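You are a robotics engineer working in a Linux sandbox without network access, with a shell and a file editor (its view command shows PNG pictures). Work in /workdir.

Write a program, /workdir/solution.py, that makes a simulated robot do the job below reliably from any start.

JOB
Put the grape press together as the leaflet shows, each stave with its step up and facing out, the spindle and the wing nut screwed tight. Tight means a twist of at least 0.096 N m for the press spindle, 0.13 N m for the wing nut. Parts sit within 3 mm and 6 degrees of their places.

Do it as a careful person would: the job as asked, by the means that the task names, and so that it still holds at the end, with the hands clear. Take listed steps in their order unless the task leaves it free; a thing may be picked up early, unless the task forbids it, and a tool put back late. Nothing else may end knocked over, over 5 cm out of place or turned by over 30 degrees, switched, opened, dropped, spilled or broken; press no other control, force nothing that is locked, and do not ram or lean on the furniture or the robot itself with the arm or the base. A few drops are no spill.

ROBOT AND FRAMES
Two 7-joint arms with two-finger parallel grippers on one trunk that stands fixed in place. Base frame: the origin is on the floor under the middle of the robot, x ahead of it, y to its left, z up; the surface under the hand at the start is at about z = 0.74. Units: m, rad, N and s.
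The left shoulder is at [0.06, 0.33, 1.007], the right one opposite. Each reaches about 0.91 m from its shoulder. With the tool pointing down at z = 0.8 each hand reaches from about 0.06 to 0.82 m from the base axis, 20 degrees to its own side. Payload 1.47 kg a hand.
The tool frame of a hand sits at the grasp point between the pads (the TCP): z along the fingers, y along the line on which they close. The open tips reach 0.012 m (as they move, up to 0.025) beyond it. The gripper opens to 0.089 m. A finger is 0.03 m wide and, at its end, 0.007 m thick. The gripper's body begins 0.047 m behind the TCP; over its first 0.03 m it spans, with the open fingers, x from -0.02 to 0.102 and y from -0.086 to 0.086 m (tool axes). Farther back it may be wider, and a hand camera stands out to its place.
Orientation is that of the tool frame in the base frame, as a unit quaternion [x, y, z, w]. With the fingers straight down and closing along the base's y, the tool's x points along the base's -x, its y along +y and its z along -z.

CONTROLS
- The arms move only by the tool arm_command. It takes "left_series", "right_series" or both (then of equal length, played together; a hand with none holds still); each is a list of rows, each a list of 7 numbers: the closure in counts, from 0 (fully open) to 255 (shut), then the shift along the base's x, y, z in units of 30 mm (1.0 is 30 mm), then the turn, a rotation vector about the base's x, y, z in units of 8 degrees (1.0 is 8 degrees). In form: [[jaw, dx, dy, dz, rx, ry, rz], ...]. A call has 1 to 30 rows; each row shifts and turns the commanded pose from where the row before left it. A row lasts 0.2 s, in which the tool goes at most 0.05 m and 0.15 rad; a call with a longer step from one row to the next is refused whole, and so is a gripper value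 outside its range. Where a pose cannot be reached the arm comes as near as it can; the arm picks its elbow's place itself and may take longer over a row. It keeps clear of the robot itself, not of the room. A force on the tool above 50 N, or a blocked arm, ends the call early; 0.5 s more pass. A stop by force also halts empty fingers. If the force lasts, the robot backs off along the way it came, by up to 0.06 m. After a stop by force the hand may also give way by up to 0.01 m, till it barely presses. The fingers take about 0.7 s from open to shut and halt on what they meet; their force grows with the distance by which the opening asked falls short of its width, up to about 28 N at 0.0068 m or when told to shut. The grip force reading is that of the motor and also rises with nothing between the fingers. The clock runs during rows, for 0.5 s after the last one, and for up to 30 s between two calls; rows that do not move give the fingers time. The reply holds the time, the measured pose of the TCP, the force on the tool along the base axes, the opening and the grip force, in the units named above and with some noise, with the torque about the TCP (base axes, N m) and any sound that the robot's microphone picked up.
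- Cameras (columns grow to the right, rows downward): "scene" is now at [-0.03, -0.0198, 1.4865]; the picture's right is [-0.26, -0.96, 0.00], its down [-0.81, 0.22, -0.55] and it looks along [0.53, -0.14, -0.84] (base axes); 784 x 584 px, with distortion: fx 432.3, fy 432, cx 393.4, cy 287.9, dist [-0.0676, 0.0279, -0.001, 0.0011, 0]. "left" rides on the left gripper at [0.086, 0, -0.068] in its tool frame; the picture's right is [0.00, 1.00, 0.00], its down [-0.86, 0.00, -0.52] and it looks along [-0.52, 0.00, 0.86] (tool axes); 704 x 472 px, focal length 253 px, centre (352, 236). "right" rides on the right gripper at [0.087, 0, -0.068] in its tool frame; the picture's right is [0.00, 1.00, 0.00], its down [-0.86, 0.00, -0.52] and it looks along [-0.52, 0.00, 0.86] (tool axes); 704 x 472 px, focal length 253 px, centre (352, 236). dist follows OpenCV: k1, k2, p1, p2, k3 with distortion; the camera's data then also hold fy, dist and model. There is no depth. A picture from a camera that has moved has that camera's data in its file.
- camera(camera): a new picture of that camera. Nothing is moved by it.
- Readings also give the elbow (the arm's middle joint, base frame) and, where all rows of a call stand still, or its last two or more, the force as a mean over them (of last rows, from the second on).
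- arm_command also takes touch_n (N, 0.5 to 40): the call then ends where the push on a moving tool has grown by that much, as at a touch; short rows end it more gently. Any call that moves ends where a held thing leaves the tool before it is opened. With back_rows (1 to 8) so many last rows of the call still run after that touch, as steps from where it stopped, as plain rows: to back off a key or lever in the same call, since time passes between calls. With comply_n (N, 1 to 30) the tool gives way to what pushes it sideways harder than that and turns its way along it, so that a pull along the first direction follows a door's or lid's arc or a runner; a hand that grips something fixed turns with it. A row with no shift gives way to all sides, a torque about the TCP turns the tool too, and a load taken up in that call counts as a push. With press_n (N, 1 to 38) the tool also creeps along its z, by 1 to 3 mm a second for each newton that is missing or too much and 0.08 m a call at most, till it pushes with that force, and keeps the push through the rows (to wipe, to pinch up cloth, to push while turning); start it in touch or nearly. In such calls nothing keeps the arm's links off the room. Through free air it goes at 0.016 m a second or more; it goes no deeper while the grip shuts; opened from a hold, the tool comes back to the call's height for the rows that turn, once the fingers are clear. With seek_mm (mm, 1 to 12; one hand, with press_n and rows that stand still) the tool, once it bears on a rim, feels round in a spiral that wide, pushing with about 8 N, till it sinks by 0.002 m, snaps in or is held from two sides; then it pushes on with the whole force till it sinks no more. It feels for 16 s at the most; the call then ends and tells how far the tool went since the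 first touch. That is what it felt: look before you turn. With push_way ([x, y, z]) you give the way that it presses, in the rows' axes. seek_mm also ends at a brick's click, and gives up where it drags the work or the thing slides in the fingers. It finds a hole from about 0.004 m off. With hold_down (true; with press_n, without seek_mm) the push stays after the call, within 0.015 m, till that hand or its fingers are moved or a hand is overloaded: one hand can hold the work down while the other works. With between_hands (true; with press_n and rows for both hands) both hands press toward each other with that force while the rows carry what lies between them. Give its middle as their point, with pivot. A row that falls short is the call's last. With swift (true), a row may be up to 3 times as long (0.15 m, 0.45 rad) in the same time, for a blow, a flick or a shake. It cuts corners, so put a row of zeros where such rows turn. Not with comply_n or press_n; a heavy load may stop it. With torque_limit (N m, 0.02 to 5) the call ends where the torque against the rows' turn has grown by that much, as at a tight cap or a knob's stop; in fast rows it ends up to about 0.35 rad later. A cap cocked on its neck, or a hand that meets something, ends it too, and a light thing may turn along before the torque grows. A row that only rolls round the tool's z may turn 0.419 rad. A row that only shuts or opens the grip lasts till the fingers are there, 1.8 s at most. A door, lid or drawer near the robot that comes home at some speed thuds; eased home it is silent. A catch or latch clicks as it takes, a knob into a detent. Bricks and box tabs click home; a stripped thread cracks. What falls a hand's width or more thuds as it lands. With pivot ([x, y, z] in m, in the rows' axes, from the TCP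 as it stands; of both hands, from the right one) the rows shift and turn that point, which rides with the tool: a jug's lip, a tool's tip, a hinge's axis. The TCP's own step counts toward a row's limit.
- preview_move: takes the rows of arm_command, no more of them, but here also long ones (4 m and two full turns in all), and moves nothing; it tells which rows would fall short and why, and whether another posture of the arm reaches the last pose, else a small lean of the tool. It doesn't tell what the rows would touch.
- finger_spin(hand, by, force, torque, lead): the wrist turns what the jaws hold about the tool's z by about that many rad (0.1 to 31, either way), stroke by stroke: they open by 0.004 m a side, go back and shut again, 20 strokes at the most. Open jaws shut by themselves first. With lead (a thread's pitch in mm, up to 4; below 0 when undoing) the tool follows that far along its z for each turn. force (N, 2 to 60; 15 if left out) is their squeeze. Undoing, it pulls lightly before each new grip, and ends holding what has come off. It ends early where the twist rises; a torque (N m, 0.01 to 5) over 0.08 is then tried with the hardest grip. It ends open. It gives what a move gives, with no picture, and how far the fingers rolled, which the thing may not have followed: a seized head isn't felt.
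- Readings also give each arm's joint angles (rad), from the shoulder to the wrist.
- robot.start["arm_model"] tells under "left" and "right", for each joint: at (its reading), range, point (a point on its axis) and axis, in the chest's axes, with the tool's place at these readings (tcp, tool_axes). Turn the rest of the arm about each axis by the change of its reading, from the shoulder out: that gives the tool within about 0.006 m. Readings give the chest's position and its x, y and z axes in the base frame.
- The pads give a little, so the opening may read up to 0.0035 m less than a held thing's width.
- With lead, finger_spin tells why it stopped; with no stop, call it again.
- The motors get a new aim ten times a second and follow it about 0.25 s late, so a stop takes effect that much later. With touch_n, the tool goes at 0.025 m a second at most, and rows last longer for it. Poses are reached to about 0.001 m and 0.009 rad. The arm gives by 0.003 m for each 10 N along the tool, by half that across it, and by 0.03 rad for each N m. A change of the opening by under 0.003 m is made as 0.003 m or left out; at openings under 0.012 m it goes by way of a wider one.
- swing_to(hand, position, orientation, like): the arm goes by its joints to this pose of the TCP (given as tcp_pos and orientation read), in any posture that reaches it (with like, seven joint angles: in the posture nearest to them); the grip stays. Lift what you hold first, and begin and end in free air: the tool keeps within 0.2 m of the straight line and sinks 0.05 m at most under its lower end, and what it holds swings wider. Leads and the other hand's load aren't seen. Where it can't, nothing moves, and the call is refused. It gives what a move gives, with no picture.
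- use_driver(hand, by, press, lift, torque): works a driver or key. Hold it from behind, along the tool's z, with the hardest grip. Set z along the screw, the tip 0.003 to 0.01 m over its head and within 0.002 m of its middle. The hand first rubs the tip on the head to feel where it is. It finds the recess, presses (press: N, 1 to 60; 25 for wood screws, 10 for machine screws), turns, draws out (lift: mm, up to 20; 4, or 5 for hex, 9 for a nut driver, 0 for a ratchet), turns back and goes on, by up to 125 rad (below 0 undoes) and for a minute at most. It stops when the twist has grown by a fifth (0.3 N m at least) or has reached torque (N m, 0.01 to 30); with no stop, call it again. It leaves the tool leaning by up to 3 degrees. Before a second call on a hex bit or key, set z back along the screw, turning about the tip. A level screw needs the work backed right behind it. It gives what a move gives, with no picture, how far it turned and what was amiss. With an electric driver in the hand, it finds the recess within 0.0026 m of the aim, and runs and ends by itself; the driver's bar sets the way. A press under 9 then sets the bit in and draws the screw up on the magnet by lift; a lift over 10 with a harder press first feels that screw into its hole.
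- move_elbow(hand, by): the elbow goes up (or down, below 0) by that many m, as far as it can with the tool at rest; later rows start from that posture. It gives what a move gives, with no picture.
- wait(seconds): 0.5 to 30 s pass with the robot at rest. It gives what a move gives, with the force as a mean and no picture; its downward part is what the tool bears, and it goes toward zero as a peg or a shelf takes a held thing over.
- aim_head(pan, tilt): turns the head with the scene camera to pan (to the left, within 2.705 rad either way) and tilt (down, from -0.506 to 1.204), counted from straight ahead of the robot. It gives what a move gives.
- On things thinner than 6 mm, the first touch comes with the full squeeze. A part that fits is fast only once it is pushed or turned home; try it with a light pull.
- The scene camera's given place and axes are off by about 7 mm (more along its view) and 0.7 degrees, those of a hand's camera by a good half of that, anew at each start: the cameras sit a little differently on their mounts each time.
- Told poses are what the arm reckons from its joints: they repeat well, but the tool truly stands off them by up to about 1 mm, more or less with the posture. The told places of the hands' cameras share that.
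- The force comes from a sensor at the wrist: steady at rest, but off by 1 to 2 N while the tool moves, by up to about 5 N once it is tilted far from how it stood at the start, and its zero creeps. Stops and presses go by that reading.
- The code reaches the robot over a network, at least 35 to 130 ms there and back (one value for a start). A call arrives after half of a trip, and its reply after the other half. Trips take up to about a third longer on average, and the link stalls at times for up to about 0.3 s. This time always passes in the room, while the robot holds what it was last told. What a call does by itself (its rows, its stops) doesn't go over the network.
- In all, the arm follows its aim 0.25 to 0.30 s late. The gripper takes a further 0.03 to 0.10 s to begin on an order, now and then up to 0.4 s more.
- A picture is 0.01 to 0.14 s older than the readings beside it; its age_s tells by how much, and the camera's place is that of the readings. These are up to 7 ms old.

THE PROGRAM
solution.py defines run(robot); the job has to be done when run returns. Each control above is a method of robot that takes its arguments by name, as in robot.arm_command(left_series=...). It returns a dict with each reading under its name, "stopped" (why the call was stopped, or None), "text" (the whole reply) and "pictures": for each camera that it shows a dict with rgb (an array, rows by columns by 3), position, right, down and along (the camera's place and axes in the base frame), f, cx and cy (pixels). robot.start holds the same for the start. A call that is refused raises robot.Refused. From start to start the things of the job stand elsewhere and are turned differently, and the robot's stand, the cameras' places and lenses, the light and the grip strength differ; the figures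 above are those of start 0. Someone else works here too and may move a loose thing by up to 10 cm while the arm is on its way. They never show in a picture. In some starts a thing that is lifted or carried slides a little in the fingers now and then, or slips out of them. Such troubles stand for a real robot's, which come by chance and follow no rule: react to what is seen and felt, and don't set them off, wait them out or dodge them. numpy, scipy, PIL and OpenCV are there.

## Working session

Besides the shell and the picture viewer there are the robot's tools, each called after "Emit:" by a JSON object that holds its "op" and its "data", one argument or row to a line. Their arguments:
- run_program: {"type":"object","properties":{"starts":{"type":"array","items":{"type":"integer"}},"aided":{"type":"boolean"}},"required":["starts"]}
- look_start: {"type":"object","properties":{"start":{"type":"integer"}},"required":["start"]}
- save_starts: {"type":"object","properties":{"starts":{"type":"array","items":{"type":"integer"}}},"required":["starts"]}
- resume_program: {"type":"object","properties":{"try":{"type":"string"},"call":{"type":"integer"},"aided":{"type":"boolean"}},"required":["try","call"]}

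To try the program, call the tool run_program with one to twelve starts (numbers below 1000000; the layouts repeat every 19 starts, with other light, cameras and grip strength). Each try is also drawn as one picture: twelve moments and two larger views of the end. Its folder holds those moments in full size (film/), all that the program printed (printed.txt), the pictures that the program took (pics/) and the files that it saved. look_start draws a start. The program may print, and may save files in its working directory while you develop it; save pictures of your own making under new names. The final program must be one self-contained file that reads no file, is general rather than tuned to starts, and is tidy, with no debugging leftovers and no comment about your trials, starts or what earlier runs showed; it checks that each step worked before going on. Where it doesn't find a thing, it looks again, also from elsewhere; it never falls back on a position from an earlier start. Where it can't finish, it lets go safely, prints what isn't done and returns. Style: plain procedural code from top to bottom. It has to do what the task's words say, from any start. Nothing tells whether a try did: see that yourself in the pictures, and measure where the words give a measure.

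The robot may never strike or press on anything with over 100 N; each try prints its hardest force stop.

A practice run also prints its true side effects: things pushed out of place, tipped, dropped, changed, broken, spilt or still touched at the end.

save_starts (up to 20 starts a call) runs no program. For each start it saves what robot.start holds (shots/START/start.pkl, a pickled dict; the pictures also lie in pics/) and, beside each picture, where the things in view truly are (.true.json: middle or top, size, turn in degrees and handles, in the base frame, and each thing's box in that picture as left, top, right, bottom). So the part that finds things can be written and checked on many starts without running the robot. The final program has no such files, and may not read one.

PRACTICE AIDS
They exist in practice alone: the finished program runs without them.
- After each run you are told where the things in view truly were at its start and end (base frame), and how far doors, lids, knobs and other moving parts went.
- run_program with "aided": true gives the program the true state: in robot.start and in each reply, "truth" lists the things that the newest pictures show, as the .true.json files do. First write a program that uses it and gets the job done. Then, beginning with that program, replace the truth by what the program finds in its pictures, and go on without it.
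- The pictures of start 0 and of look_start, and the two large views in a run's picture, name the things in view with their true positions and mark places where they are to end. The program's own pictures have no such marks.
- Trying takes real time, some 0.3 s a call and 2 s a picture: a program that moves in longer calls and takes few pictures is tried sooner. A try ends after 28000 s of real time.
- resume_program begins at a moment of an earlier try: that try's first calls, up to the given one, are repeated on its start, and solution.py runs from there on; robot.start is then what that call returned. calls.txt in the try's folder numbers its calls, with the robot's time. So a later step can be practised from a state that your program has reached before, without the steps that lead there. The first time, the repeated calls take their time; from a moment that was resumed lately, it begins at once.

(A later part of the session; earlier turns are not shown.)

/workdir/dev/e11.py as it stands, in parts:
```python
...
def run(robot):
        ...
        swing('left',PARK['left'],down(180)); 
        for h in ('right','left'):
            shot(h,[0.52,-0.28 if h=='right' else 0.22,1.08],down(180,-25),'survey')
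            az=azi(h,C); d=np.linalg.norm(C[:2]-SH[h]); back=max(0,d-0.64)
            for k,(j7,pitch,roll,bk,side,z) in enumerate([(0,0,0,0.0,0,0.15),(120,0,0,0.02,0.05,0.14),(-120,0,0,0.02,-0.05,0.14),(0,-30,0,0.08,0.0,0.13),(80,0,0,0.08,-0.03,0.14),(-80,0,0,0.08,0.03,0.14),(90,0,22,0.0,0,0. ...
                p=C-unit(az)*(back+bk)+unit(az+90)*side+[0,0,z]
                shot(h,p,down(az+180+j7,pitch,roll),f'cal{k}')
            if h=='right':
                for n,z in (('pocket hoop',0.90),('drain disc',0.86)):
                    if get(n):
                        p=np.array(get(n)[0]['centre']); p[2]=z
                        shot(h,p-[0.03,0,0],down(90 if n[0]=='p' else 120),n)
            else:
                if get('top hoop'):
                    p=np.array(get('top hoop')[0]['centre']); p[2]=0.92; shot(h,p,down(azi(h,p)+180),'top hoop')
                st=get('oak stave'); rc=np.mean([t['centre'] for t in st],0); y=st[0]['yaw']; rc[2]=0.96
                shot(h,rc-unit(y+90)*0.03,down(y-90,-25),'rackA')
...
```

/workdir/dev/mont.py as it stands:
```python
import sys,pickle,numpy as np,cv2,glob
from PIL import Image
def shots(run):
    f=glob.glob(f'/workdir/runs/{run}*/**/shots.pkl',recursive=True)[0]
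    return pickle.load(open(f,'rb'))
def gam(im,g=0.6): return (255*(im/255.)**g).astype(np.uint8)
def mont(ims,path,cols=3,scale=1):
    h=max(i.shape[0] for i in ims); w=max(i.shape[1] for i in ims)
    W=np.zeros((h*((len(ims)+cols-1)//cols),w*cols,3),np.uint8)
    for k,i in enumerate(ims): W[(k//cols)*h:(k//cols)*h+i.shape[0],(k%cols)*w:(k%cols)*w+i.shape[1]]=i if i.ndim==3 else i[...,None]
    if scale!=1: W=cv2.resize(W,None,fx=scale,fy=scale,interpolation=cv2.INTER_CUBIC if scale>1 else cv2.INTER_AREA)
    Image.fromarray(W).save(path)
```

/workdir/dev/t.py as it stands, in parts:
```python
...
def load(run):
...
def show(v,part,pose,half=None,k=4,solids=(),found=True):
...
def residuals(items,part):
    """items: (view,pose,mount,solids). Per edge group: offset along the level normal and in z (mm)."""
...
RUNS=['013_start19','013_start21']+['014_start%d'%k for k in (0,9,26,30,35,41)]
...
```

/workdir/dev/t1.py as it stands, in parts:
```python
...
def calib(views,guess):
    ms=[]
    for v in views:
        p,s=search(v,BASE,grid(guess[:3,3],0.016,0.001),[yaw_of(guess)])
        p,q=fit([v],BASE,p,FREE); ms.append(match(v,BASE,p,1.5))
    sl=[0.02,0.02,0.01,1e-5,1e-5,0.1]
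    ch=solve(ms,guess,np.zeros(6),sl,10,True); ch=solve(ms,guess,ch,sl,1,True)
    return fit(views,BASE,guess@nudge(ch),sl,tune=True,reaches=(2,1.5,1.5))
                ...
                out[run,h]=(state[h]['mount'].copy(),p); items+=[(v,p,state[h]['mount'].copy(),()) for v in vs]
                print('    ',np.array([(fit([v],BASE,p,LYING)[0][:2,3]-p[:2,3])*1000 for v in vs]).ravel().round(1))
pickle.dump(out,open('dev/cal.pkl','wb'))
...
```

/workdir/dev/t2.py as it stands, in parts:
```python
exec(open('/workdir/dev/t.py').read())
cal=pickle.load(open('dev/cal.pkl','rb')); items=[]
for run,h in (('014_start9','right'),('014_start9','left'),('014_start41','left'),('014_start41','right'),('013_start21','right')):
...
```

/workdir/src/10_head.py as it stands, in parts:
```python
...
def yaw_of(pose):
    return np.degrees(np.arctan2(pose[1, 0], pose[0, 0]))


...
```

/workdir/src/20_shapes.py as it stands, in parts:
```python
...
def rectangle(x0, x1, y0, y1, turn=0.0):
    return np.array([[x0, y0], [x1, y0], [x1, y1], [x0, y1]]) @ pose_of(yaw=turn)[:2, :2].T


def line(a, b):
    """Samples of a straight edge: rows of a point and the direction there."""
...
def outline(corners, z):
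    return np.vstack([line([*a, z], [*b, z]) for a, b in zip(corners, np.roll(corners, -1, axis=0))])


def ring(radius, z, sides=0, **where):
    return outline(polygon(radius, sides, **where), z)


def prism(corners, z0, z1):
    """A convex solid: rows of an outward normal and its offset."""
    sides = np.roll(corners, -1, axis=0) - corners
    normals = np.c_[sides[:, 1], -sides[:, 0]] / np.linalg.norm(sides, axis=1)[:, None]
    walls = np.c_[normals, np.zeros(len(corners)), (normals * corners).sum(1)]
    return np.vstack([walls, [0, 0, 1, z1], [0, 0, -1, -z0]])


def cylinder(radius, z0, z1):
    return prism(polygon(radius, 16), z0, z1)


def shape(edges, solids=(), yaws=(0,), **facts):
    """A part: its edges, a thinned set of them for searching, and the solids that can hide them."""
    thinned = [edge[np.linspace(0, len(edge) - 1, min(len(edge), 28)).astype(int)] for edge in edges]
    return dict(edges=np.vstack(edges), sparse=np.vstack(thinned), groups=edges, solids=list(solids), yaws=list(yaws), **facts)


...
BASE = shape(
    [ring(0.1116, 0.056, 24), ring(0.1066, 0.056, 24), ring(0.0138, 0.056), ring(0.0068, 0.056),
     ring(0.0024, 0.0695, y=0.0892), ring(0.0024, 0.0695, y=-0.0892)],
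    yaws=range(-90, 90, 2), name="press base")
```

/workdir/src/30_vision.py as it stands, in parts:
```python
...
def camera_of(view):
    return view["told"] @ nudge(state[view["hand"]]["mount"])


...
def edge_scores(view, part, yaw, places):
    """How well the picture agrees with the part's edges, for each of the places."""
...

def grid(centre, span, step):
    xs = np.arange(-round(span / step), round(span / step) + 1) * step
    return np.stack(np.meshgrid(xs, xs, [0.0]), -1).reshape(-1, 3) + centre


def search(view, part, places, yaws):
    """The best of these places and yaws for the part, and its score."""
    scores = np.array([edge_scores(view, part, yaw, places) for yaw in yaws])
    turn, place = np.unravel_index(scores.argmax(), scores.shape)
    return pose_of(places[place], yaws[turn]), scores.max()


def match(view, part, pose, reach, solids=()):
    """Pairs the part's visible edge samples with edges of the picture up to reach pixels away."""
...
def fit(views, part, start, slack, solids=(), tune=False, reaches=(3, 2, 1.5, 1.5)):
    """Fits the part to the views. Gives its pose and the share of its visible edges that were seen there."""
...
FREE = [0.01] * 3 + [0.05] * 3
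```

```bash
cd /workdir; python3 - <<'EOF'
s=open('src/20_shapes.py').read()
s=s.replace("ring(0.1116, 0.056, 24), ring(0.1066, 0.056, 24), ring(0.0138, 0.056), ring(0.0068, 0.056)","ring(0.11185, 0.056), ring(0.10705, 0.056), ring(0.0138, 0.056), ring(0.0063, 0.056)")
open('src/20_shapes.py','w').write(s)
s=open('src/30_vision.py').read()
s=s.replace('''def grid(centre, span, step):
    xs = np.arange(-round(span / step), round(span / step) + 1) * step
    return np.stack(np.meshgrid(xs, xs, [0.0]), -1).reshape(-1, 3) + centre''','''def grid(centre, span, step, heights=(0.0,)):
    xs = np.arange(-round(span / step), round(span / step) + 1) * step
    return np.stack(np.meshgrid(xs, xs, heights), -1).reshape(-1, 3) + centre''')
open('src/30_vision.py','w').write(s)
s=open('dev/t1.py').read()
s=s.replace("grid(guess[:3,3],0.016,0.001)","grid(guess[:3,3],0.018,0.001,np.arange(-0.01,0.011,0.002))")
s=s.replace("p,q=fit([v],BASE,p,FREE); ms","p,q=fit([v],BASE,p,FREE); Q.append(q); ms").replace("out={};","Q=[]; out={};")
s=s.replace("ravel().round(1))","ravel().round(1),np.array(Q[-8:]))")
open('dev/t1.py','w').write(s)
EOF
python3 dev/t1.py
```

```text
013_start19 right all [-0.42 -0.1  -0.56] 0.02 q0.92 [-4.13 -0.35  6.79 -4.81  4.89  4.67] 2.6s
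     [-0.1  0.1 -0.1  0.3  0.2 -0.2  0.1 -0.1 -0.2 -0.2 -0.  -0.1  0.1 -0.1 -0.1  0.2] [0.84 0.91 0.94 0.96 0.95 0.95 0.9  0.95]
013_start19 right a [-0.39 -0.02 -1.17] 0.06 q0.91 [-4.37 -0.73  7.35 -5.61  5.86  5.67] 1.2s
013_start19 right b [-0.49 -0.22 -0.05] 0.09 q0.95 [-4.01  0.02  6.45 -4.11  4.6   4.26] 1.2s
013_start19 left all [ 2.23  1.11 -0.05] 0.17 q0.88 [ 2.49 -0.4  -0.48 -0.31  0.65 -3.07] 2.6s
     [-0.1 -0.4  0.3 -0.2 -0.4 -0.2  0.1  0.4 -0.2  0.5  0.   0.3  0.1  0.1  0.  -0.1] [0.95 0.9  0.94 0.92 0.86 0.91 0.86 0.95]
013_start19 left a [ 1.93  0.63 -0.72] -0.12 q0.94 [ 2.87 -1.08  0.31 -1.94 -1.71  1.41] 1.3s
013_start19 left b [2.29 1.51 0.6 ] 0.25 q0.89 [ 2.49 -0.41 -1.04 -0.77  1.06 -4.55] 1.3s
013_start21 right all [ 0.13 -0.16 -0.85] 0.08 q0.89 [ 1.16 -0.59 -2.01 -3.36  6.78 -3.7 ] 2.7s
     [ 0.1  0.2  0.3  0.2 -0.  -0.2 -0.  -0.1 -0.6 -0.1  0.  -0.2  0.1  0.1  0.   0.1] [0.9  0.87 0.85 0.96 0.9  0.94 0.9  0.95]
013_start21 right a [ 0.21 -0.21 -0.87] -0.45 q0.89 [ 2.31 -1.6  -1.81 -7.12  1.82  3.26] 1.3s
013_start21 right b [ 0.   -0.3  -0.39] 0.06 q0.91 [ 1.42 -0.35 -2.34 -3.33  6.29 -4.45] 1.3s
013_start21 left all [-0.17  2.56 -0.52] 0.12 q0.86 [-1.31  1.06  7.48  0.24  4.56 -0.62] 2.7s
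     [ 0.  -0.1  0.3 -0.2 -0.1  0.  -0.2  0.1 -0.2  0.1  0.2  0.2  0.1  0.1 -0.  -0.1] [0.97 0.87 0.88 0.91 0.79 0.91 0.86 0.89]
013_start21 left a [-0.38  2.15  0.1 ] -0.10 q0.89 [-0.82  1.08  7.15 -0.5   2.01  3.06] 1.2s
013_start21 left b [-0.09  2.63 -0.81] 0.11 q0.85 [-1.18  1.06  7.49  0.72  3.92 -0.66] 1.3s
014_start0 right all [ 1.01 -0.59  0.03] 0.04 q0.89 [-1.98  1.62  7.36  2.41  0.18 -1.85] 2.9s
     [-0.2  0.   0.2  0.3  0.2 -0.2 -0.1  0.  -0.2 -0.2 -0.  -0.   0.3  0.1 -0.   0.1] [0.86 0.93 0.92 0.95 0.93 0.96 0.86 0.93]
014_start0 right a [ 1.12 -0.55 -0.08] -0.17 q0.89 [-1.96  1.28  7.51  0.85 -0.47  2.15] 1.4s
014_start0 right b [ 0.92 -0.62  0.48] 0.16 q0.91 [-1.86  1.79  7.02  2.83  0.34 -3.32] 1.4s
014_start0 left all [0.53 0.97 1.46] -0.06 q0.90 [ 2.27  1.06 -6.85  4.26 -7.82  3.14] 2.6s
     [-0.  -0.2  0.2 -0.  -0.5 -0.3  0.2  0.2 -0.3  0.3 -0.2  0.2 -0.  -0.   0.2  0.3] [0.94 0.94 0.96 0.9  0.92 0.91 0.9  0.88]
014_start0 left a [ 0.45  0.8  -0.16] -0.10 q0.91 [ 2.3   0.72 -5.36  5.47 -8.13  3.39] 1.2s
014_start0 left b [0.45 1.23 2.27] 0.02 q0.91 [ 2.28  1.17 -7.47  3.82 -7.24  1.66] 1.2s
014_start9 right all [-0.29 -0.93  0.53] -0.11 q0.88 [-0.67  2.    3.15  0.56  0.78  0.56] 2.8s
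     [ 0.1 -0.3  0.   0.1  0.3 -0.3 -0.3  0.1 -0.2 -0.1 -0.2  0.2  0.2  0.2  0.1  0.1] [0.89 0.95 0.91 0.96 0.94 0.96 0.81 0.92]
014_start9 right a [-0.08 -1.04 -0.21] -0.11 q0.89 [-0.82  1.43  3.91 -0.61  1.02  1.57] 1.4s
014_start9 right b [-0.45 -0.83  0.88] -0.07 q0.91 [-0.5   2.02  2.8   0.61  0.27  0.12] 1.5s
014_start9 left all [-0.03 -1.17  0.47] -0.14 q0.86 [-2.39  3.86 -1.4  -5.71 -1.2   0.15] 3.0s
     [-0.  -0.2  0.1 -0.3 -0.2 -0.   0.3  0.1 -0.2  0.2 -0.1  0.   0.1  0.   0.2  0.1] [0.86 0.87 0.88 0.95 0.85 0.93 0.82 0.93]
014_start9 left a [-0.12 -1.42 -0.16] -0.51 q0.88 [-1.93  2.69 -0.69 -8.68 -3.82  5.05] 1.4s
014_start9 left b [-0.09 -1.02  0.97] -0.09 q0.88 [-2.3   3.93 -1.93 -6.45 -0.85 -1.06] 1.4s
014_start26 right all [ 0.59  0.31 -0.01] -0.01 q0.90 [-1.27 -2.41  3.5   4.79  5.22  0.73] 2.8s
     [-0.   0.2 -0.1  0.1  0.4 -0.4 -0.1 -0.2 -0.4 -0.  -0.1 -0.1  0.1  0.  -0.2 -0. ] [0.9  0.95 0.93 0.96 0.91 0.95 0.89 0.93]
014_start26 right a [ 0.62  0.39 -0.23] 0.09 q0.92 [-1.57 -2.2   3.66  5.65  6.6   0.1 ] 1.3s
014_start26 right b [0.49 0.22 0.28] -0.02 q0.91 [-1.04 -2.45  3.31  4.22  4.26  1.18] 1.4s
014_start26 left all [-0.41  1.98  0.74] -0.03 q0.90 [-2.65  3.1   9.98 -2.43 -0.6  -2.27] 3.0s
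     [ 0.  -0.2  0.1  0.  -0.1 -0.4 -0.1  0.1 -0.1  0.1  0.   0.2  0.3 -0.2 -0.1  0.1] [0.89 0.93 0.94 0.92 0.93 0.94 0.89 0.89]
014_start26 left a [-0.37  1.86 -0.14] 0.13 q0.91 [-2.84  2.53 10.91 -3.38  0.18 -4.8 ] 1.4s
014_start26 left b [-0.39  2.12  1.13] -0.11 q0.91 [-2.7   2.56  9.32 -4.82 -0.57 -2.22] 1.4s
014_start30 right all [ 0.8  -0.06  0.73] -0.17 q0.83 [-0.71  2.96  6.53 -7.98  2.21 -2.89] 2.8s
     [-0.   0.5 -0.8  0.5  0.8 -0.8  0.1 -0.4 -0.2 -0.1 -0.1 -0.1  0.2 -0.  -0.3  0.3] [0.87 0.95 0.93 0.93 0.9  0.88 0.89 0.94]
014_start30 right a [ 0.67  0.16 -0.81] -0.16 q0.87 [-1.21  3.49  8.24 -4.77  4.52 -1.93] 1.3s
014_start30 right b [ 0.74 -0.29  1.4 ] -0.27 q0.89 [-0.54  3.68  6.22 -6.4   1.13 -1.87] 1.3s
014_start30 left all [-0.22 -1.42  0.41] 0.06 q0.87 [ 3.62  1.79  0.84  7.14 -4.76 -2.05] 2.9s
     [ 0.1 -0.6  0.2  0.1  0.2 -0.  -0.   0.2 -0.1  0.6 -0.1 -0.1 -0.  -0.1 -0.   0. ] [0.88 0.84 0.93 0.95 0.93 0.92 0.88 0.97]
014_start30 left a [-0.09 -1.63 -0.17] 0.25 q0.89 [ 2.92  0.51  1.39  3.4  -2.57 -4.45] 1.4s
014_start30 left b [-0.4  -1.26  0.87] 0.02 q0.89 [ 4.28  2.03  0.59  7.05 -7.11 -1.17] 1.3s
014_start35 right all [0.06 0.89 0.02] 0.08 q0.89 [ -4.71   0.93   7.11 -10.    -2.54  -0.  ] 2.9s
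     [ 0.   0.   0.1  0.2  0.3 -0.4 -0.1 -0.1 -0.2 -0.2 -0.1  0.   0.3  0.1 -0.   0.2] [0.88 0.96 0.95 0.94 0.95 0.94 0.82 0.94]
014_start35 right a [ 0.26  0.81 -0.93] -0.15 q0.93 [ -4.22   0.12   8.15 -11.84  -4.73   3.14] 1.4s
014_start35 right b [-0.1   0.83  0.62] 0.13 q0.90 [-4.54  1.19  6.65 -9.75 -2.83 -0.83] 1.4s
014_start35 left all [-2.29 -0.14  0.32] 0.16 q0.80 [-2.64 -0.53 -4.69 -3.35  4.08 -8.75] 2.9s
     [-0.2 -0.3  0.5 -0.5 -0.1 -0.2  0.2  0.6  0.1  0.2  0.   0.1  0.  -0.   0.1 -0.1] [0.87 0.79 0.8  0.92 0.85 0.93 0.81 0.93]
014_start35 left a [-2.47 -0.59  0.29] -0.19 q0.82 [-2.09 -2.36 -4.49 -9.65  1.08 -3.06] 1.4s
014_start35 left b [-2.12  0.06  0.23] 0.16 q0.84 [-2.53 -0.42 -4.75 -2.43  4.15 -9.96] 1.4s
014_start41 right all [0.64 0.05 0.45] -0.26 q0.88 [2.13 0.84 3.42 5.67 2.98 9.21] 2.8s
     [ 0.3  0.5  0.   0.1  0.2 -0.4 -0.2 -0.2 -0.3 -0.2 -0.1 -0.2  0.3  0.2 -0.1  0.3] [0.86 0.94 0.91 0.95 0.93 0.95 0.86 0.94]
014_start41 right a [ 0.81 -0.05 -0.86] -0.69 q0.92 [ 3.38 -0.2   4.92  3.46 -1.95 15.39] 1.4s
014_start41 right b [ 0.46 -0.09  1.08] -0.25 q0.90 [2.27 1.31 3.08 6.6  2.49 9.17] 1.3s
014_start41 left all [-0.4   1.24 -0.38] -0.17 q0.87 [-0.26 -0.72  0.2  -2.6  12.2   2.43] 3.0s
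     [ 0.1 -0.1 -0.   0.1  0.2 -0.  -0.1  0.   0.   0.2 -0.   0.   0.1 -0.   0.1 -0.1] [0.87 0.82 0.85 0.96 0.87 0.92 0.87 0.94]
014_start41 left a [-0.3   1.26 -0.32] -0.06 q0.87 [-0.35 -1.48  0.23 -5.52 12.79  0.09] 1.3s
014_start41 left b [-0.45  1.3  -0.43] -0.24 q0.89 [-0.18 -0.56  0.25 -2.07 11.37  3.51] 1.4s
0 p0 [111.83   2.1   56.  ] out,z [-0.11  0.2 ] n 38520 vis 38830 close 0.84 mad 0.35
1 p0 [107.03   2.1   56.  ] out,z [ 0.24 -0.4 ] n 37476 vis 37552 close 0.89 mad 0.29
2 p0 [13.64  2.11 56.  ] out,z [-0.11  0.31] n 5247 vis 5248 close 0.90 mad 0.31
3 p0 [ 5.92  2.15 56.  ] out,z [0.05 0.45] n 2301 vis 2304 close 0.86 mad 0.36
4 p0 [ 2.08 90.4  69.5 ] out,z [-0.    0.22] n 1439 vis 1443 close 0.85 mad 0.34
5 p0 [  2.08 -88.    69.5 ] out,z [-0.01  0.23] n 1446 vis 1453 close 0.83 mad 0.35
```

```bash
cd /workdir; cat >> src/20_shapes.py <<'EOF'
DISC = shape(
    [ring(0.0618, 0.0027), ring(0.0204, 0.0155), ring(0.0152, 0.0155)],
    [cylinder(0.0204, 0, 0.0155)], name="drain disc")

POCKET_HOOP = shape(
    [ring(0.0845, 0.022, 12), ring(0.0643, 0.022, 12),
     np.vstack([outline(rectangle(0.0675, 0.0805, -0.0145, 0.0145, turn), 0.022) for turn in range(0, 360, 30)]),
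     np.vstack([line([x, side * 0.086, 0.022], [x, side * 0.101, 0.022])
                for x in (-0.0105, -0.0045, 0.0045, 0.0105) for side in (-1, 1)])],
    yaws=range(-90, 90, 3), name="pocket hoop")

TOP_HOOP = shape([ring(0.0805, 0.020), ring(0.0775, 0.020), ring(0.0805, 0.0), ring(0.0775, 0.0)],
                 [prism(rectangle(0.0775, 0.0805, -0.008, 0.008, turn), 0, 0.020) for turn in range(0, 360, 10)],
                 name="top hoop")

PLATE = shape(
    [ring(0.063, 0.014), ring(0.019, 0.056), ring(0.0088, 0.056)],
    [cylinder(0.019, 0, 0.056)], name="pressing plate")

BLOCK = shape([ring(0.025, 0.0283), ring(0.0093, 0.0283), ring(0.025, 0.0)],
              [cylinder(0.025, 0, 0.0283)], name="block")

NUT = shape(
    [ring(0.0139, 0.0246, 8, turn=22.5), ring(0.0091, 0.0246), ring(0.021, 0.004),
     outline(rectangle(0.018, 0.040, -0.0035, 0.0035), 0.036), outline(rectangle(-0.040, -0.018, -0.0035, 0.0035), 0.036)],
    [cylinder(0.014, 0, 0.0246), prism(rectangle(0.015, 0.04, -0.0035, 0.0035), 0.015, 0.036),
     prism(rectangle(-0.04, -0.015, -0.0035, 0.0035), 0.015, 0.036)],
    yaws=range(-90, 90, 6), name="wing nut")

STAVE_BODY, STAVE_TENON = rectangle(-0.006, 0.006, -0.014, 0.014), rectangle(-0.006, 0.001, -0.012, 0.012)
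STAVE = shape(
    [outline(STAVE_TENON, 0.105), outline(STAVE_BODY, 0.085)[:],
     np.vstack([line([*corner, 0.02], [*corner, 0.085]) for corner in STAVE_BODY]),
     np.vstack([line([*corner, 0.086], [*corner, 0.104]) for corner in STAVE_TENON])],
    [prism(STAVE_BODY, 0, 0.085), prism(STAVE_TENON, 0.085, 0.105)], name="stave")
EOF
cat > dev/t3.py <<'EOF'
exec(open('/workdir/dev/t.py').read())
cal=pickle.load(open('dev/cal.pkl','rb')); found={}
def peaks(v,part,yaws,z,n=3):
    pl=np.stack(np.meshgrid(np.arange(0.25,0.86,0.003),np.arange(-0.75,0.1,0.003) if v['hand']=='right' else np.arange(-0.15,0.6,0.003),[z]),-1).reshape(-1,3)
    sc=np.max([edge_scores(v,part,y,pl) for y in yaws],0); out=[]
    for k in range(n+3):
        i=sc.argmax(); out.append(search(v,part,grid(pl[i],0.003,0.001),part['yaws'])); sc[np.linalg.norm(pl-pl[i],axis=1)<0.03]=-1
    return sorted(out,key=lambda o:-o[1])[:n]
for run in RUNS[2:]:
    V,T=load(run)
    for h,parts in (('right',(BASE,DISC,POCKET_HOOP,PLATE,NUT)),('left',(TOP_HOOP,BLOCK))):
        state[h]['mount'],b=cal[run,h]; v=[v for v in V if v['hand']==h][0]
        for part in parts:
            t=time.time(); pk=peaks(v,part,{'pocket hoop':(-10,0,10),'wing nut':range(0,180,30)}.get(part['name'],[0]),b[2,3])
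            print(run,part['name'][:8],' | '.join('%.3f %.3f %4d s%.2f q%.2f'%(p[0,3],p[1,3],yaw_of(p),s,fit([v],part,p,LYING,reaches=(2,1.5))[1]) for p,s in pk),'%.0fs'%(time.time()-t))
            found[run,part['name']]=pk
pickle.dump(found,open('dev/found.pkl','wb'))
EOF
python3 dev/t3.py
```

```text
014_start0 press ba 0.513 -0.191    0 s0.89 q0.98 | 0.334 -0.221   19 s0.34 q0.23 | 0.388 -0.385  -19 s0.24 q0.23 2s
014_start0 drain di 0.507 -0.182    0 s0.47 q0.26 | 0.779 -0.456    0 s0.36 q0.38 | 0.368 -0.391    0 s0.36 q0.44 1s
014_start0 pocket h 0.547 -0.441    0 s0.73 q0.94 | 0.385 0.051  -84 s0.40 q0.43 | 0.508 -0.443    0 s0.27 q0.37 3s
014_start0 pressing 0.383 -0.384    0 s0.92 q0.96 | 0.517 -0.194    0 s0.37 q0.22 | 0.333 -0.221    0 s0.35 q0.25 1s
014_start0 wing nut 0.315 -0.216  -59 s0.67 q0.83 | 0.367 -0.392  -89 s0.39 q0.58 | 0.509 -0.184   53 s0.37 q0.41 7s
014_start0 top hoop 0.375 0.067    0 s0.58 q0.97 | 0.376 0.093    0 s0.29 q0.36 | 0.403 0.071    0 s0.27 q0.39 1s
014_start0 block 0.446 0.218    0 s0.91 q0.90 | 0.592 0.341    0 s0.90 q0.91 | 0.248 0.583    0 s0.35 q0.00 0s
014_start9 press ba 0.463 -0.042    0 s0.78 q0.96 | 0.330 -0.392    0 s0.26 q0.29 | 0.318 -0.249  -26 s0.22 q0.18 2s
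014_start9 drain di 0.304 -0.403    0 s0.67 q0.93 | 0.451 -0.017    0 s0.46 q0.44 | 0.292 -0.245    0 s0.37 q0.29 1s
014_start9 pocket h 0.488 -0.301    0 s0.69 q0.94 | 0.517 -0.303  -18 s0.25 q0.46 | 0.466 0.014  -21 s0.25 q0.43 3s
014_start9 pressing 0.313 -0.250    0 s0.90 q0.93 | 0.465 -0.046    0 s0.41 q0.35 | 0.330 -0.397    0 s0.35 q0.44 1s
014_start9 wing nut 0.454 -0.022   12 s0.38 q0.44 | 0.779 0.098  -89 s0.34 q0.56 | 0.292 -0.247   59 s0.33 q0.37 7s
014_start9 top hoop 0.441 0.186    0 s0.79 q0.51 | 0.418 0.171    0 s0.45 q0.37 | 0.466 0.181    0 s0.43 q0.33 1s
014_start9 block 0.320 0.344    0 s0.95 q0.89 | 0.261 0.257    0 s0.88 q0.97 | 0.456 -0.057    0 s0.42 q0.48 0s
014_start26 press ba 0.563 -0.090    0 s0.90 q0.98 | 0.818 -0.313  -13 s0.26 q0.44 | 0.426 -0.541  -56 s0.24 q0.08 2s
014_start26 drain di 0.410 -0.569    0 s0.70 q0.94 | 0.562 -0.070    0 s0.47 q0.22 | 0.412 -0.327    0 s0.46 q0.58 1s
014_start26 pocket h 0.595 -0.325    0 s0.69 q0.96 | 0.516 0.100  -18 s0.37 q0.48 | 0.431 -0.318   53 s0.30 q0.34 3s
014_start26 pressing 0.423 -0.321    0 s0.98 q0.97 | 0.559 -0.093    0 s0.39 q0.28 | 0.721 -0.495    0 s0.38 q0.47 1s
014_start26 wing nut 0.410 -0.325  -84 s0.39 q0.66 | 0.562 -0.074   42 s0.37 q0.55 | 0.598 -0.417   29 s0.34 q0.54 7s
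014_start26 top hoop 0.508 0.135    0 s0.80 q0.93 | 0.535 0.131    0 s0.42 q0.49 | 0.511 0.108    0 s0.40 q0.46 1s
014_start26 block 0.565 0.434    0 s0.98 q0.89 | 0.396 0.293    0 s0.94 q0.87 | 0.560 -0.109    0 s0.41 q0.51 0s
014_start30 press ba 0.513 -0.039    0 s0.79 q0.96 | 0.370 -0.388   29 s0.30 q0.41 | 0.371 -0.240   36 s0.23 q0.37 2s
014_start30 drain di 0.349 -0.400    0 s0.80 q0.98 | 0.350 -0.237    0 s0.41 q0.58 | 0.379 -0.241    0 s0.41 q0.54 1s
014_start30 pocket h 0.536 -0.297   -3 s0.73 q0.99 | 0.376 -0.236   39 s0.25 q0.38 | 0.474 0.002  -21 s0.24 q0.33 3s
014_start30 pressing 0.366 -0.239    0 s0.94 q0.98 | 0.516 -0.043    0 s0.39 q0.33 | 0.373 -0.383    0 s0.35 q0.43 1s
014_start30 wing nut 0.509 -0.019   42 s0.39 q0.48 | 0.350 -0.236   84 s0.37 q0.66 | 0.826 0.086  -89 s0.33 q0.42 7s
014_start30 top hoop 0.393 0.183    0 s0.77 q0.86 | 0.367 0.185    0 s0.44 q0.43 | 0.386 0.156    0 s0.39 q0.41 1s
014_start30 block 0.440 0.318    0 s0.94 q0.86 | 0.505 -0.059    0 s0.44 q0.34 | 0.377 -0.059    0 s0.33 q0.00 0s
014_start35 press ba 0.611 -0.040    0 s0.86 q0.98 | 0.611 -0.066   68 s0.30 q0.48 | 0.557 -0.468  -78 s0.28 q0.17 2s
014_start35 drain di 0.556 -0.490    0 s0.86 q0.96 | 0.446 -0.252    0 s0.49 q0.73 | 0.616 -0.015    0 s0.41 q0.24 1s
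014_start35 pocket h 0.641 -0.279    3 s0.70 q0.96 | 0.457 -0.248  -84 s0.31 q0.38 | 0.607 -0.279  -18 s0.27 q0.38 3s
014_start35 pressing 0.451 -0.253    0 s0.91 q0.99 | 0.765 -0.457    0 s0.41 q0.44 | 0.608 -0.044    0 s0.38 q0.26 1s
014_start35 wing nut 0.436 -0.252   78 s0.40 q0.70 | 0.485 -0.024  -59 s0.36 q0.56 | 0.615 -0.021   18 s0.34 q0.53 7s
014_start35 top hoop 0.479 0.234    0 s0.78 q0.54 | 0.450 0.237    0 s0.47 q0.45 | 0.465 0.212    0 s0.45 q0.41 1s
014_start35 block 0.843 0.286    0 s0.99 q0.76 | 0.514 0.403    0 s0.91 q0.76 | 0.608 -0.060    0 s0.45 q0.51 0s
014_start41 press ba 0.494 -0.041    2 s0.79 q0.98 | 0.671 -0.411  -26 s0.23 q0.27 | 0.535 -0.255  -22 s0.23 q0.47 2s
014_start41 drain di 0.487 -0.017    0 s0.46 q0.25 | 0.362 -0.254    0 s0.43 q0.55 | 0.331 -0.252    0 s0.43 q0.51 1s
014_start41 pocket h 0.537 -0.289    0 s0.64 q0.98 | 0.510 -0.290   15 s0.27 q0.47 | 0.361 -0.249   45 s0.27 q0.32 3s
014_start41 pressing 0.351 -0.252    0 s0.92 q0.93 | 0.497 -0.045    0 s0.40 q0.25 | 0.379 -0.254    0 s0.37 q0.44 1s
014_start41 wing nut 0.334 -0.249  -89 s0.38 q0.61 | 0.488 -0.022    0 s0.35 q0.45 | 0.704 -0.491  -29 s0.32 q0.42 7s
014_start41 top hoop 0.394 0.193    0 s0.81 q0.58 | 0.373 0.177    0 s0.51 q0.45 | 0.373 0.207    0 s0.47 q0.43 1s
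014_start41 block 0.449 0.331    0 s0.94 q0.80 | 0.343 0.338    0 s0.92 q0.73 | 0.484 -0.057    0 s0.44 q0.33 0s
```

```bash
cd /workdir; python3 -c "
import sys; sys.path.insert(0,'dev')
from mont import *
ims=[]
for k in (0,9,26,30,35,41):
    s=shots('014_start%d'%k); ims+=[gam(c['rgb'],0.8) for c in s if c['name']=='survey'][::-1]
mont(ims,'pics/a.png',4,0.7)"
```

```text
(no output)
```

View /workdir/pics/a.png

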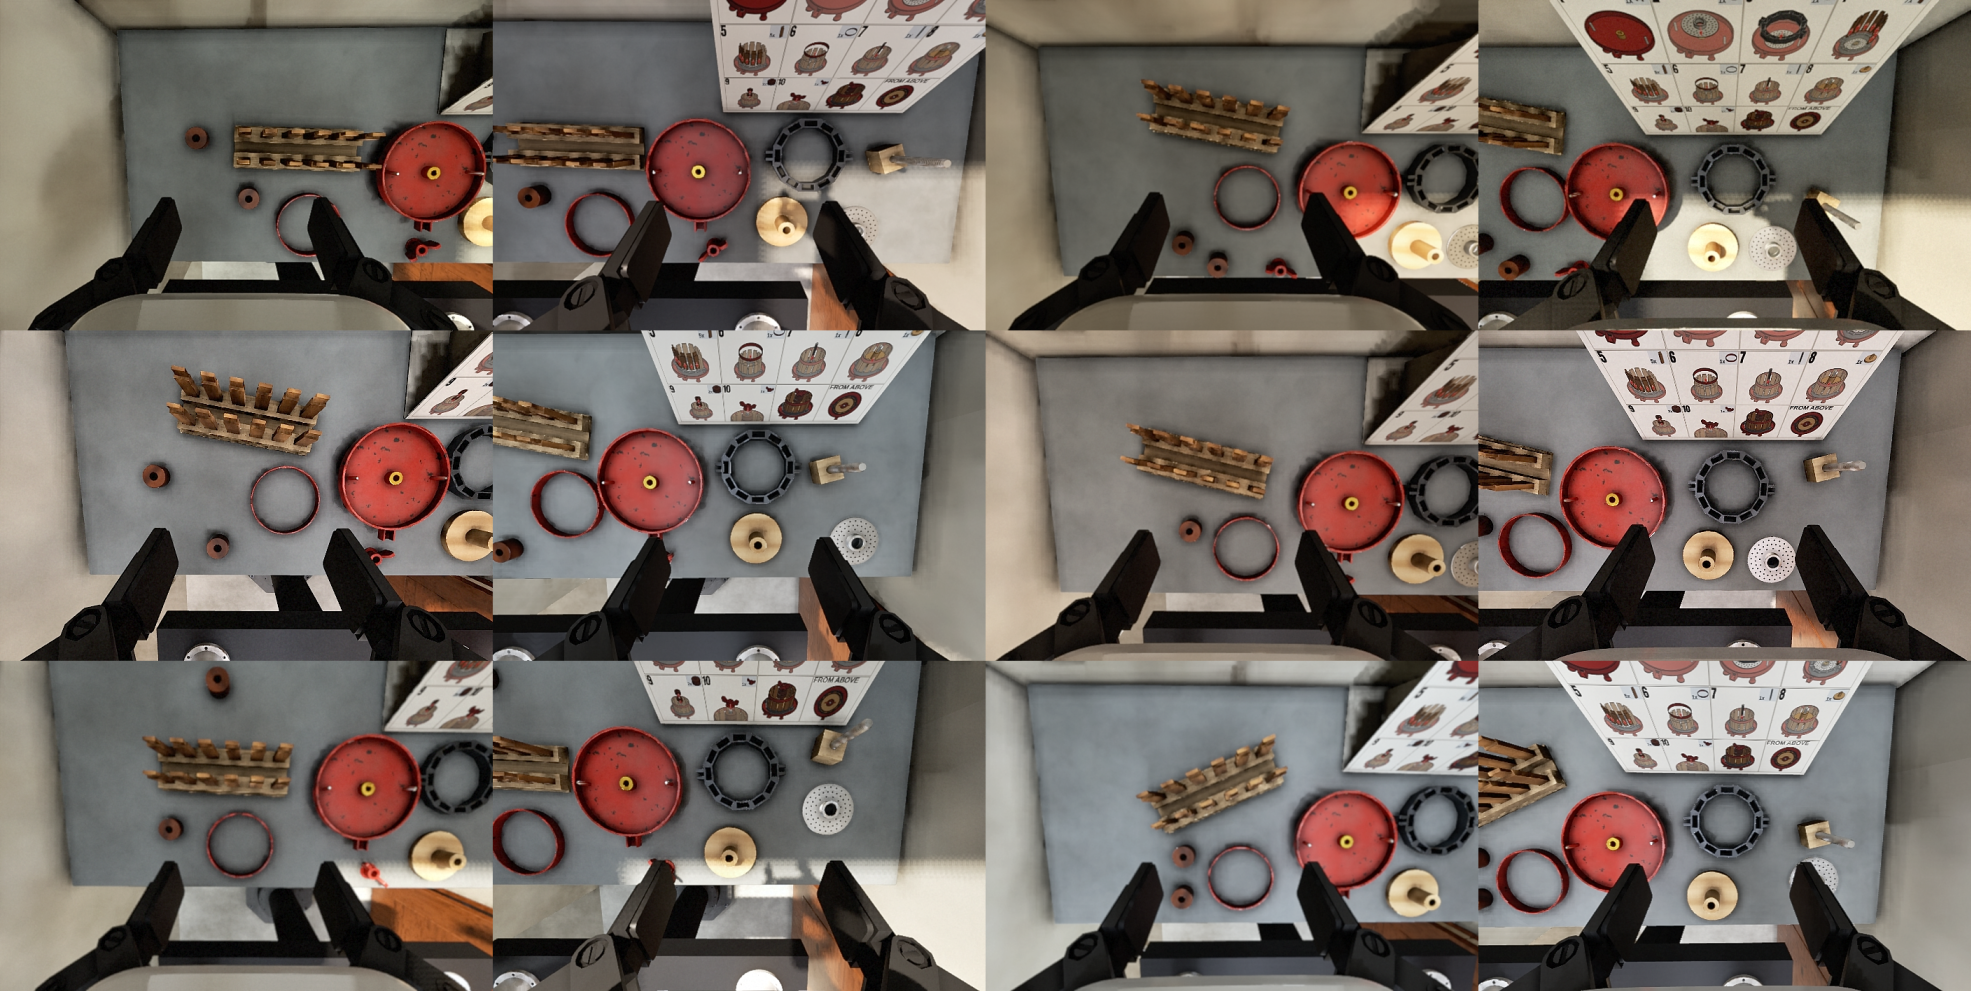

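```bash
cd /workdir; cat > dev/t4.py <<'EOF'
exec(open('/workdir/dev/t.py').read())
cal=pickle.load(open('dev/cal.pkl','rb')); found=pickle.load(open('dev/found.pkl','rb'))
want=sys.argv[1:]; ims=[]
for part,h in ((DISC,'right'),(POCKET_HOOP,'right'),(PLATE,'right'),(TOP_HOOP,'left'),(BLOCK,'left')):
    if want and part['name'].split()[0] not in want: continue
    items=[]
    for run in RUNS[2:]:
        p,s=found[run,part['name']][0]
        if s<0.55: continue
        V,T=load(run); m,b=cal[run,h]; state[h]['mount']=m
        vs=[]
        for v in V:
            if v['hand']!=h or v['name']=='survey': continue
            mm=match(v,part,p,2)
            if mm['visible']>0.55*len(part['edges'])*(0.8 if part in (TOP_HOOP,BLOCK) else 1) and np.linalg.norm(camera_of(v)[:3,3]-p[:3,3])<0.36: vs.append(v)
        if not vs: continue
        p,q=fit(vs,part,p,LYING); items+=[(v,p,m,()) for v in vs]
        print(run,part['name'],len(vs),'q%.2f'%q,'dz %.2f'%((p[2,3]-b[2,3])*1e3),np.array([(fit([v],part,p,LYING)[0][:2,3]-p[:2,3])*1000 for v in vs]).ravel().round(1))
        best=min(vs,key=lambda v:np.linalg.norm(camera_of(v)[:3,3]-p[:3,3]))
        if run[-2:] in ('26','35'): ims.append(show(best,part,p,k=600))
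    residuals(items,part)
mont(ims,'pics/a.png',4 if len(ims)>6 else 3)
EOF
sed -i 's/if part in (TOP_HOOP,BLOCK)/if part["name"] in ("top hoop","block")/' dev/t4.py; python3 dev/t4.py
```

```text
014_start9 drain disc 2 q0.70 dz 0.45 [ 0.2 -0.1 -0.6  0.9]
014_start26 drain disc 1 q0.99 dz -0.15 [-0.  0.]
014_start30 drain disc 2 q0.94 dz -0.63 [ 0.1  0.4  0.  -0. ]
014_start35 drain disc 1 q0.95 dz -0.13 [-0.   0.1]
0 p0 [61.76  2.1   2.7 ] out,z [-0.11 -0.1 ] n 961 vis 968 close 0.89 mad 0.19
1 p0 [20.29  2.1  15.5 ] out,z [-0.14 -0.07] n 326 vis 354 close 0.85 mad 0.19
2 p0 [15.05  2.12 15.5 ] out,z [-0.03  0.25] n 270 vis 270 close 0.77 mad 0.34
014_start0 pocket hoop 1 q0.93 dz -0.37 [0. 0.]
014_start9 pocket hoop 1 q0.92 dz -0.24 [-0.  0.]
014_start26 pocket hoop 1 q0.95 dz 0.10 [-0. -0.]
014_start30 pocket hoop 1 q0.94 dz -0.20 [0. 0.]
014_start35 pocket hoop 1 q0.94 dz -0.37 [-0.  0.]
014_start41 pocket hoop 1 q0.94 dz 0.01 [0. 0.]
0 p0 [83.52 24.35 22.  ] out,z [-0.   -0.33] n 1525 vis 1584 close 0.87 mad 0.23
1 p0 [63.34 18.89 22.  ] out,z [0.12 0.  ] n 1224 vis 1224 close 0.95 mad 0.18
2 p0 [ 69.36 -14.5   22.  ] out,z [-0.03  0.06] n 2880 vis 2880 close 0.98 mad 0.19
3 p0 [-10.5  -87.88  22.  ] out,z [0.   1.17] n 335 vis 336 close 0.77 mad 0.41
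014_start0 pressing plate 3 q0.97 dz -0.40 [ 0.3 -0.2  0.   0.3 -0.1 -0.1]
014_start9 pressing plate 3 q0.93 dz -0.81 [ 0.3 -0.2  0.1  0.2 -0.  -0.3]
014_start26 pressing plate 1 q0.94 dz -0.07 [-0.  0.]
014_start30 pressing plate 4 q0.74 dz -1.53 [-0.5 -1.2  0.1  0.2 -0.3  0.   1.  -0.6]
014_start35 pressing plate 3 q0.93 dz -0.47 [ 0.1 -0.3 -0.   0.1 -0.4  0.1]
014_start41 pressing plate 3 q0.92 dz -0.28 [ 0.1 -0.1 -0.1  0.1 -0.1 -0. ]
0 p0 [62.97  2.09 14.  ] out,z [-0.07  0.03] n 2577 vis 2577 close 0.90 mad 0.28
1 p0 [18.88  2.09 56.  ] out,z [ 0.   -0.07] n 791 vis 798 close 0.81 mad 0.26
2 p0 [ 8.54  2.11 56.  ] out,z [-0.08  0.01] n 382 vis 382 close 0.88 mad 0.28
014_start0 top hoop 7 q0.77 dz -0.60 [ 0.3 -0.8 -0.2 -0.6  0.1  0.5  0.1  0.1 -0.5  0.4  0.1 -0.2 -0.4  0. ]
014_start9 top hoop 4 q0.45 dz -0.96 [-2.9  1.1  0.2 -0.7  0.4 -0.4 -0.1  0.8]
014_start26 top hoop 5 q0.83 dz 0.45 [-0.1  0.7 -0.2  0.1 -0.5 -0.   0.3 -0.1 -0.1 -0.2]
014_start30 top hoop 5 q0.69 dz 0.22 [-0.7 -0.2 -0.1  0.3 -0.6  0.2 -0.2  0.4  0.1 -0.6]
014_start35 top hoop 3 q0.46 dz 0.20 [-0.6  1.  -0.3  1.1  0.1  0.4]
014_start41 top hoop 3 q0.46 dz -0.41 [-0.  -0.4  0.3 -0.2  0.8  0.6]
0 p0 [80.47  2.1  20.  ] out,z [-0.44 -0.02] n 5343 vis 5854 close 0.58 mad 0.49
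1 p0 [77.47  2.1  20.  ] out,z [-0.06 -0.25] n 5277 vis 5675 close 0.65 mad 0.46
2 p0 [80.47  2.1   0.  ] out,z [-0.18  0.63] n 1779 vis 1969 close 0.58 mad 0.47
3 p0 [77.47  2.1   0.  ] out,z [-0.35  0.56] n 3794 vis 3952 close 0.67 mad 0.42
014_start0 block 3 q0.83 dz -0.41 [-0.4 -0.2  0.2 -0.2  0.1  0.1]
014_start26 block 1 q0.78 dz 0.10 [ 0. -0.]
014_start30 block 4 q0.77 dz 0.21 [-0.8  0.1  0.2  0.1  0.1 -0.2  0.3  0. ]
014_start35 block 2 q0.51 dz -0.31 [ 2.9  0.1 -0.3 -0.2]
014_start41 block 2 q0.77 dz -0.02 [-0.3 -0.1  0.2  0.1]
0 p0 [24.91  2.09 28.3 ] out,z [ 0.2  -0.08] n 794 vis 813 close 0.77 mad 0.33
1 p0 [ 9.05  2.14 28.3 ] out,z [-0.13  0.24] n 303 vis 317 close 0.76 mad 0.42
2 p0 [24.91  2.09  0.  ] out,z [0.46 0.74] n 362 vis 401 close 0.61 mad 0.46
```

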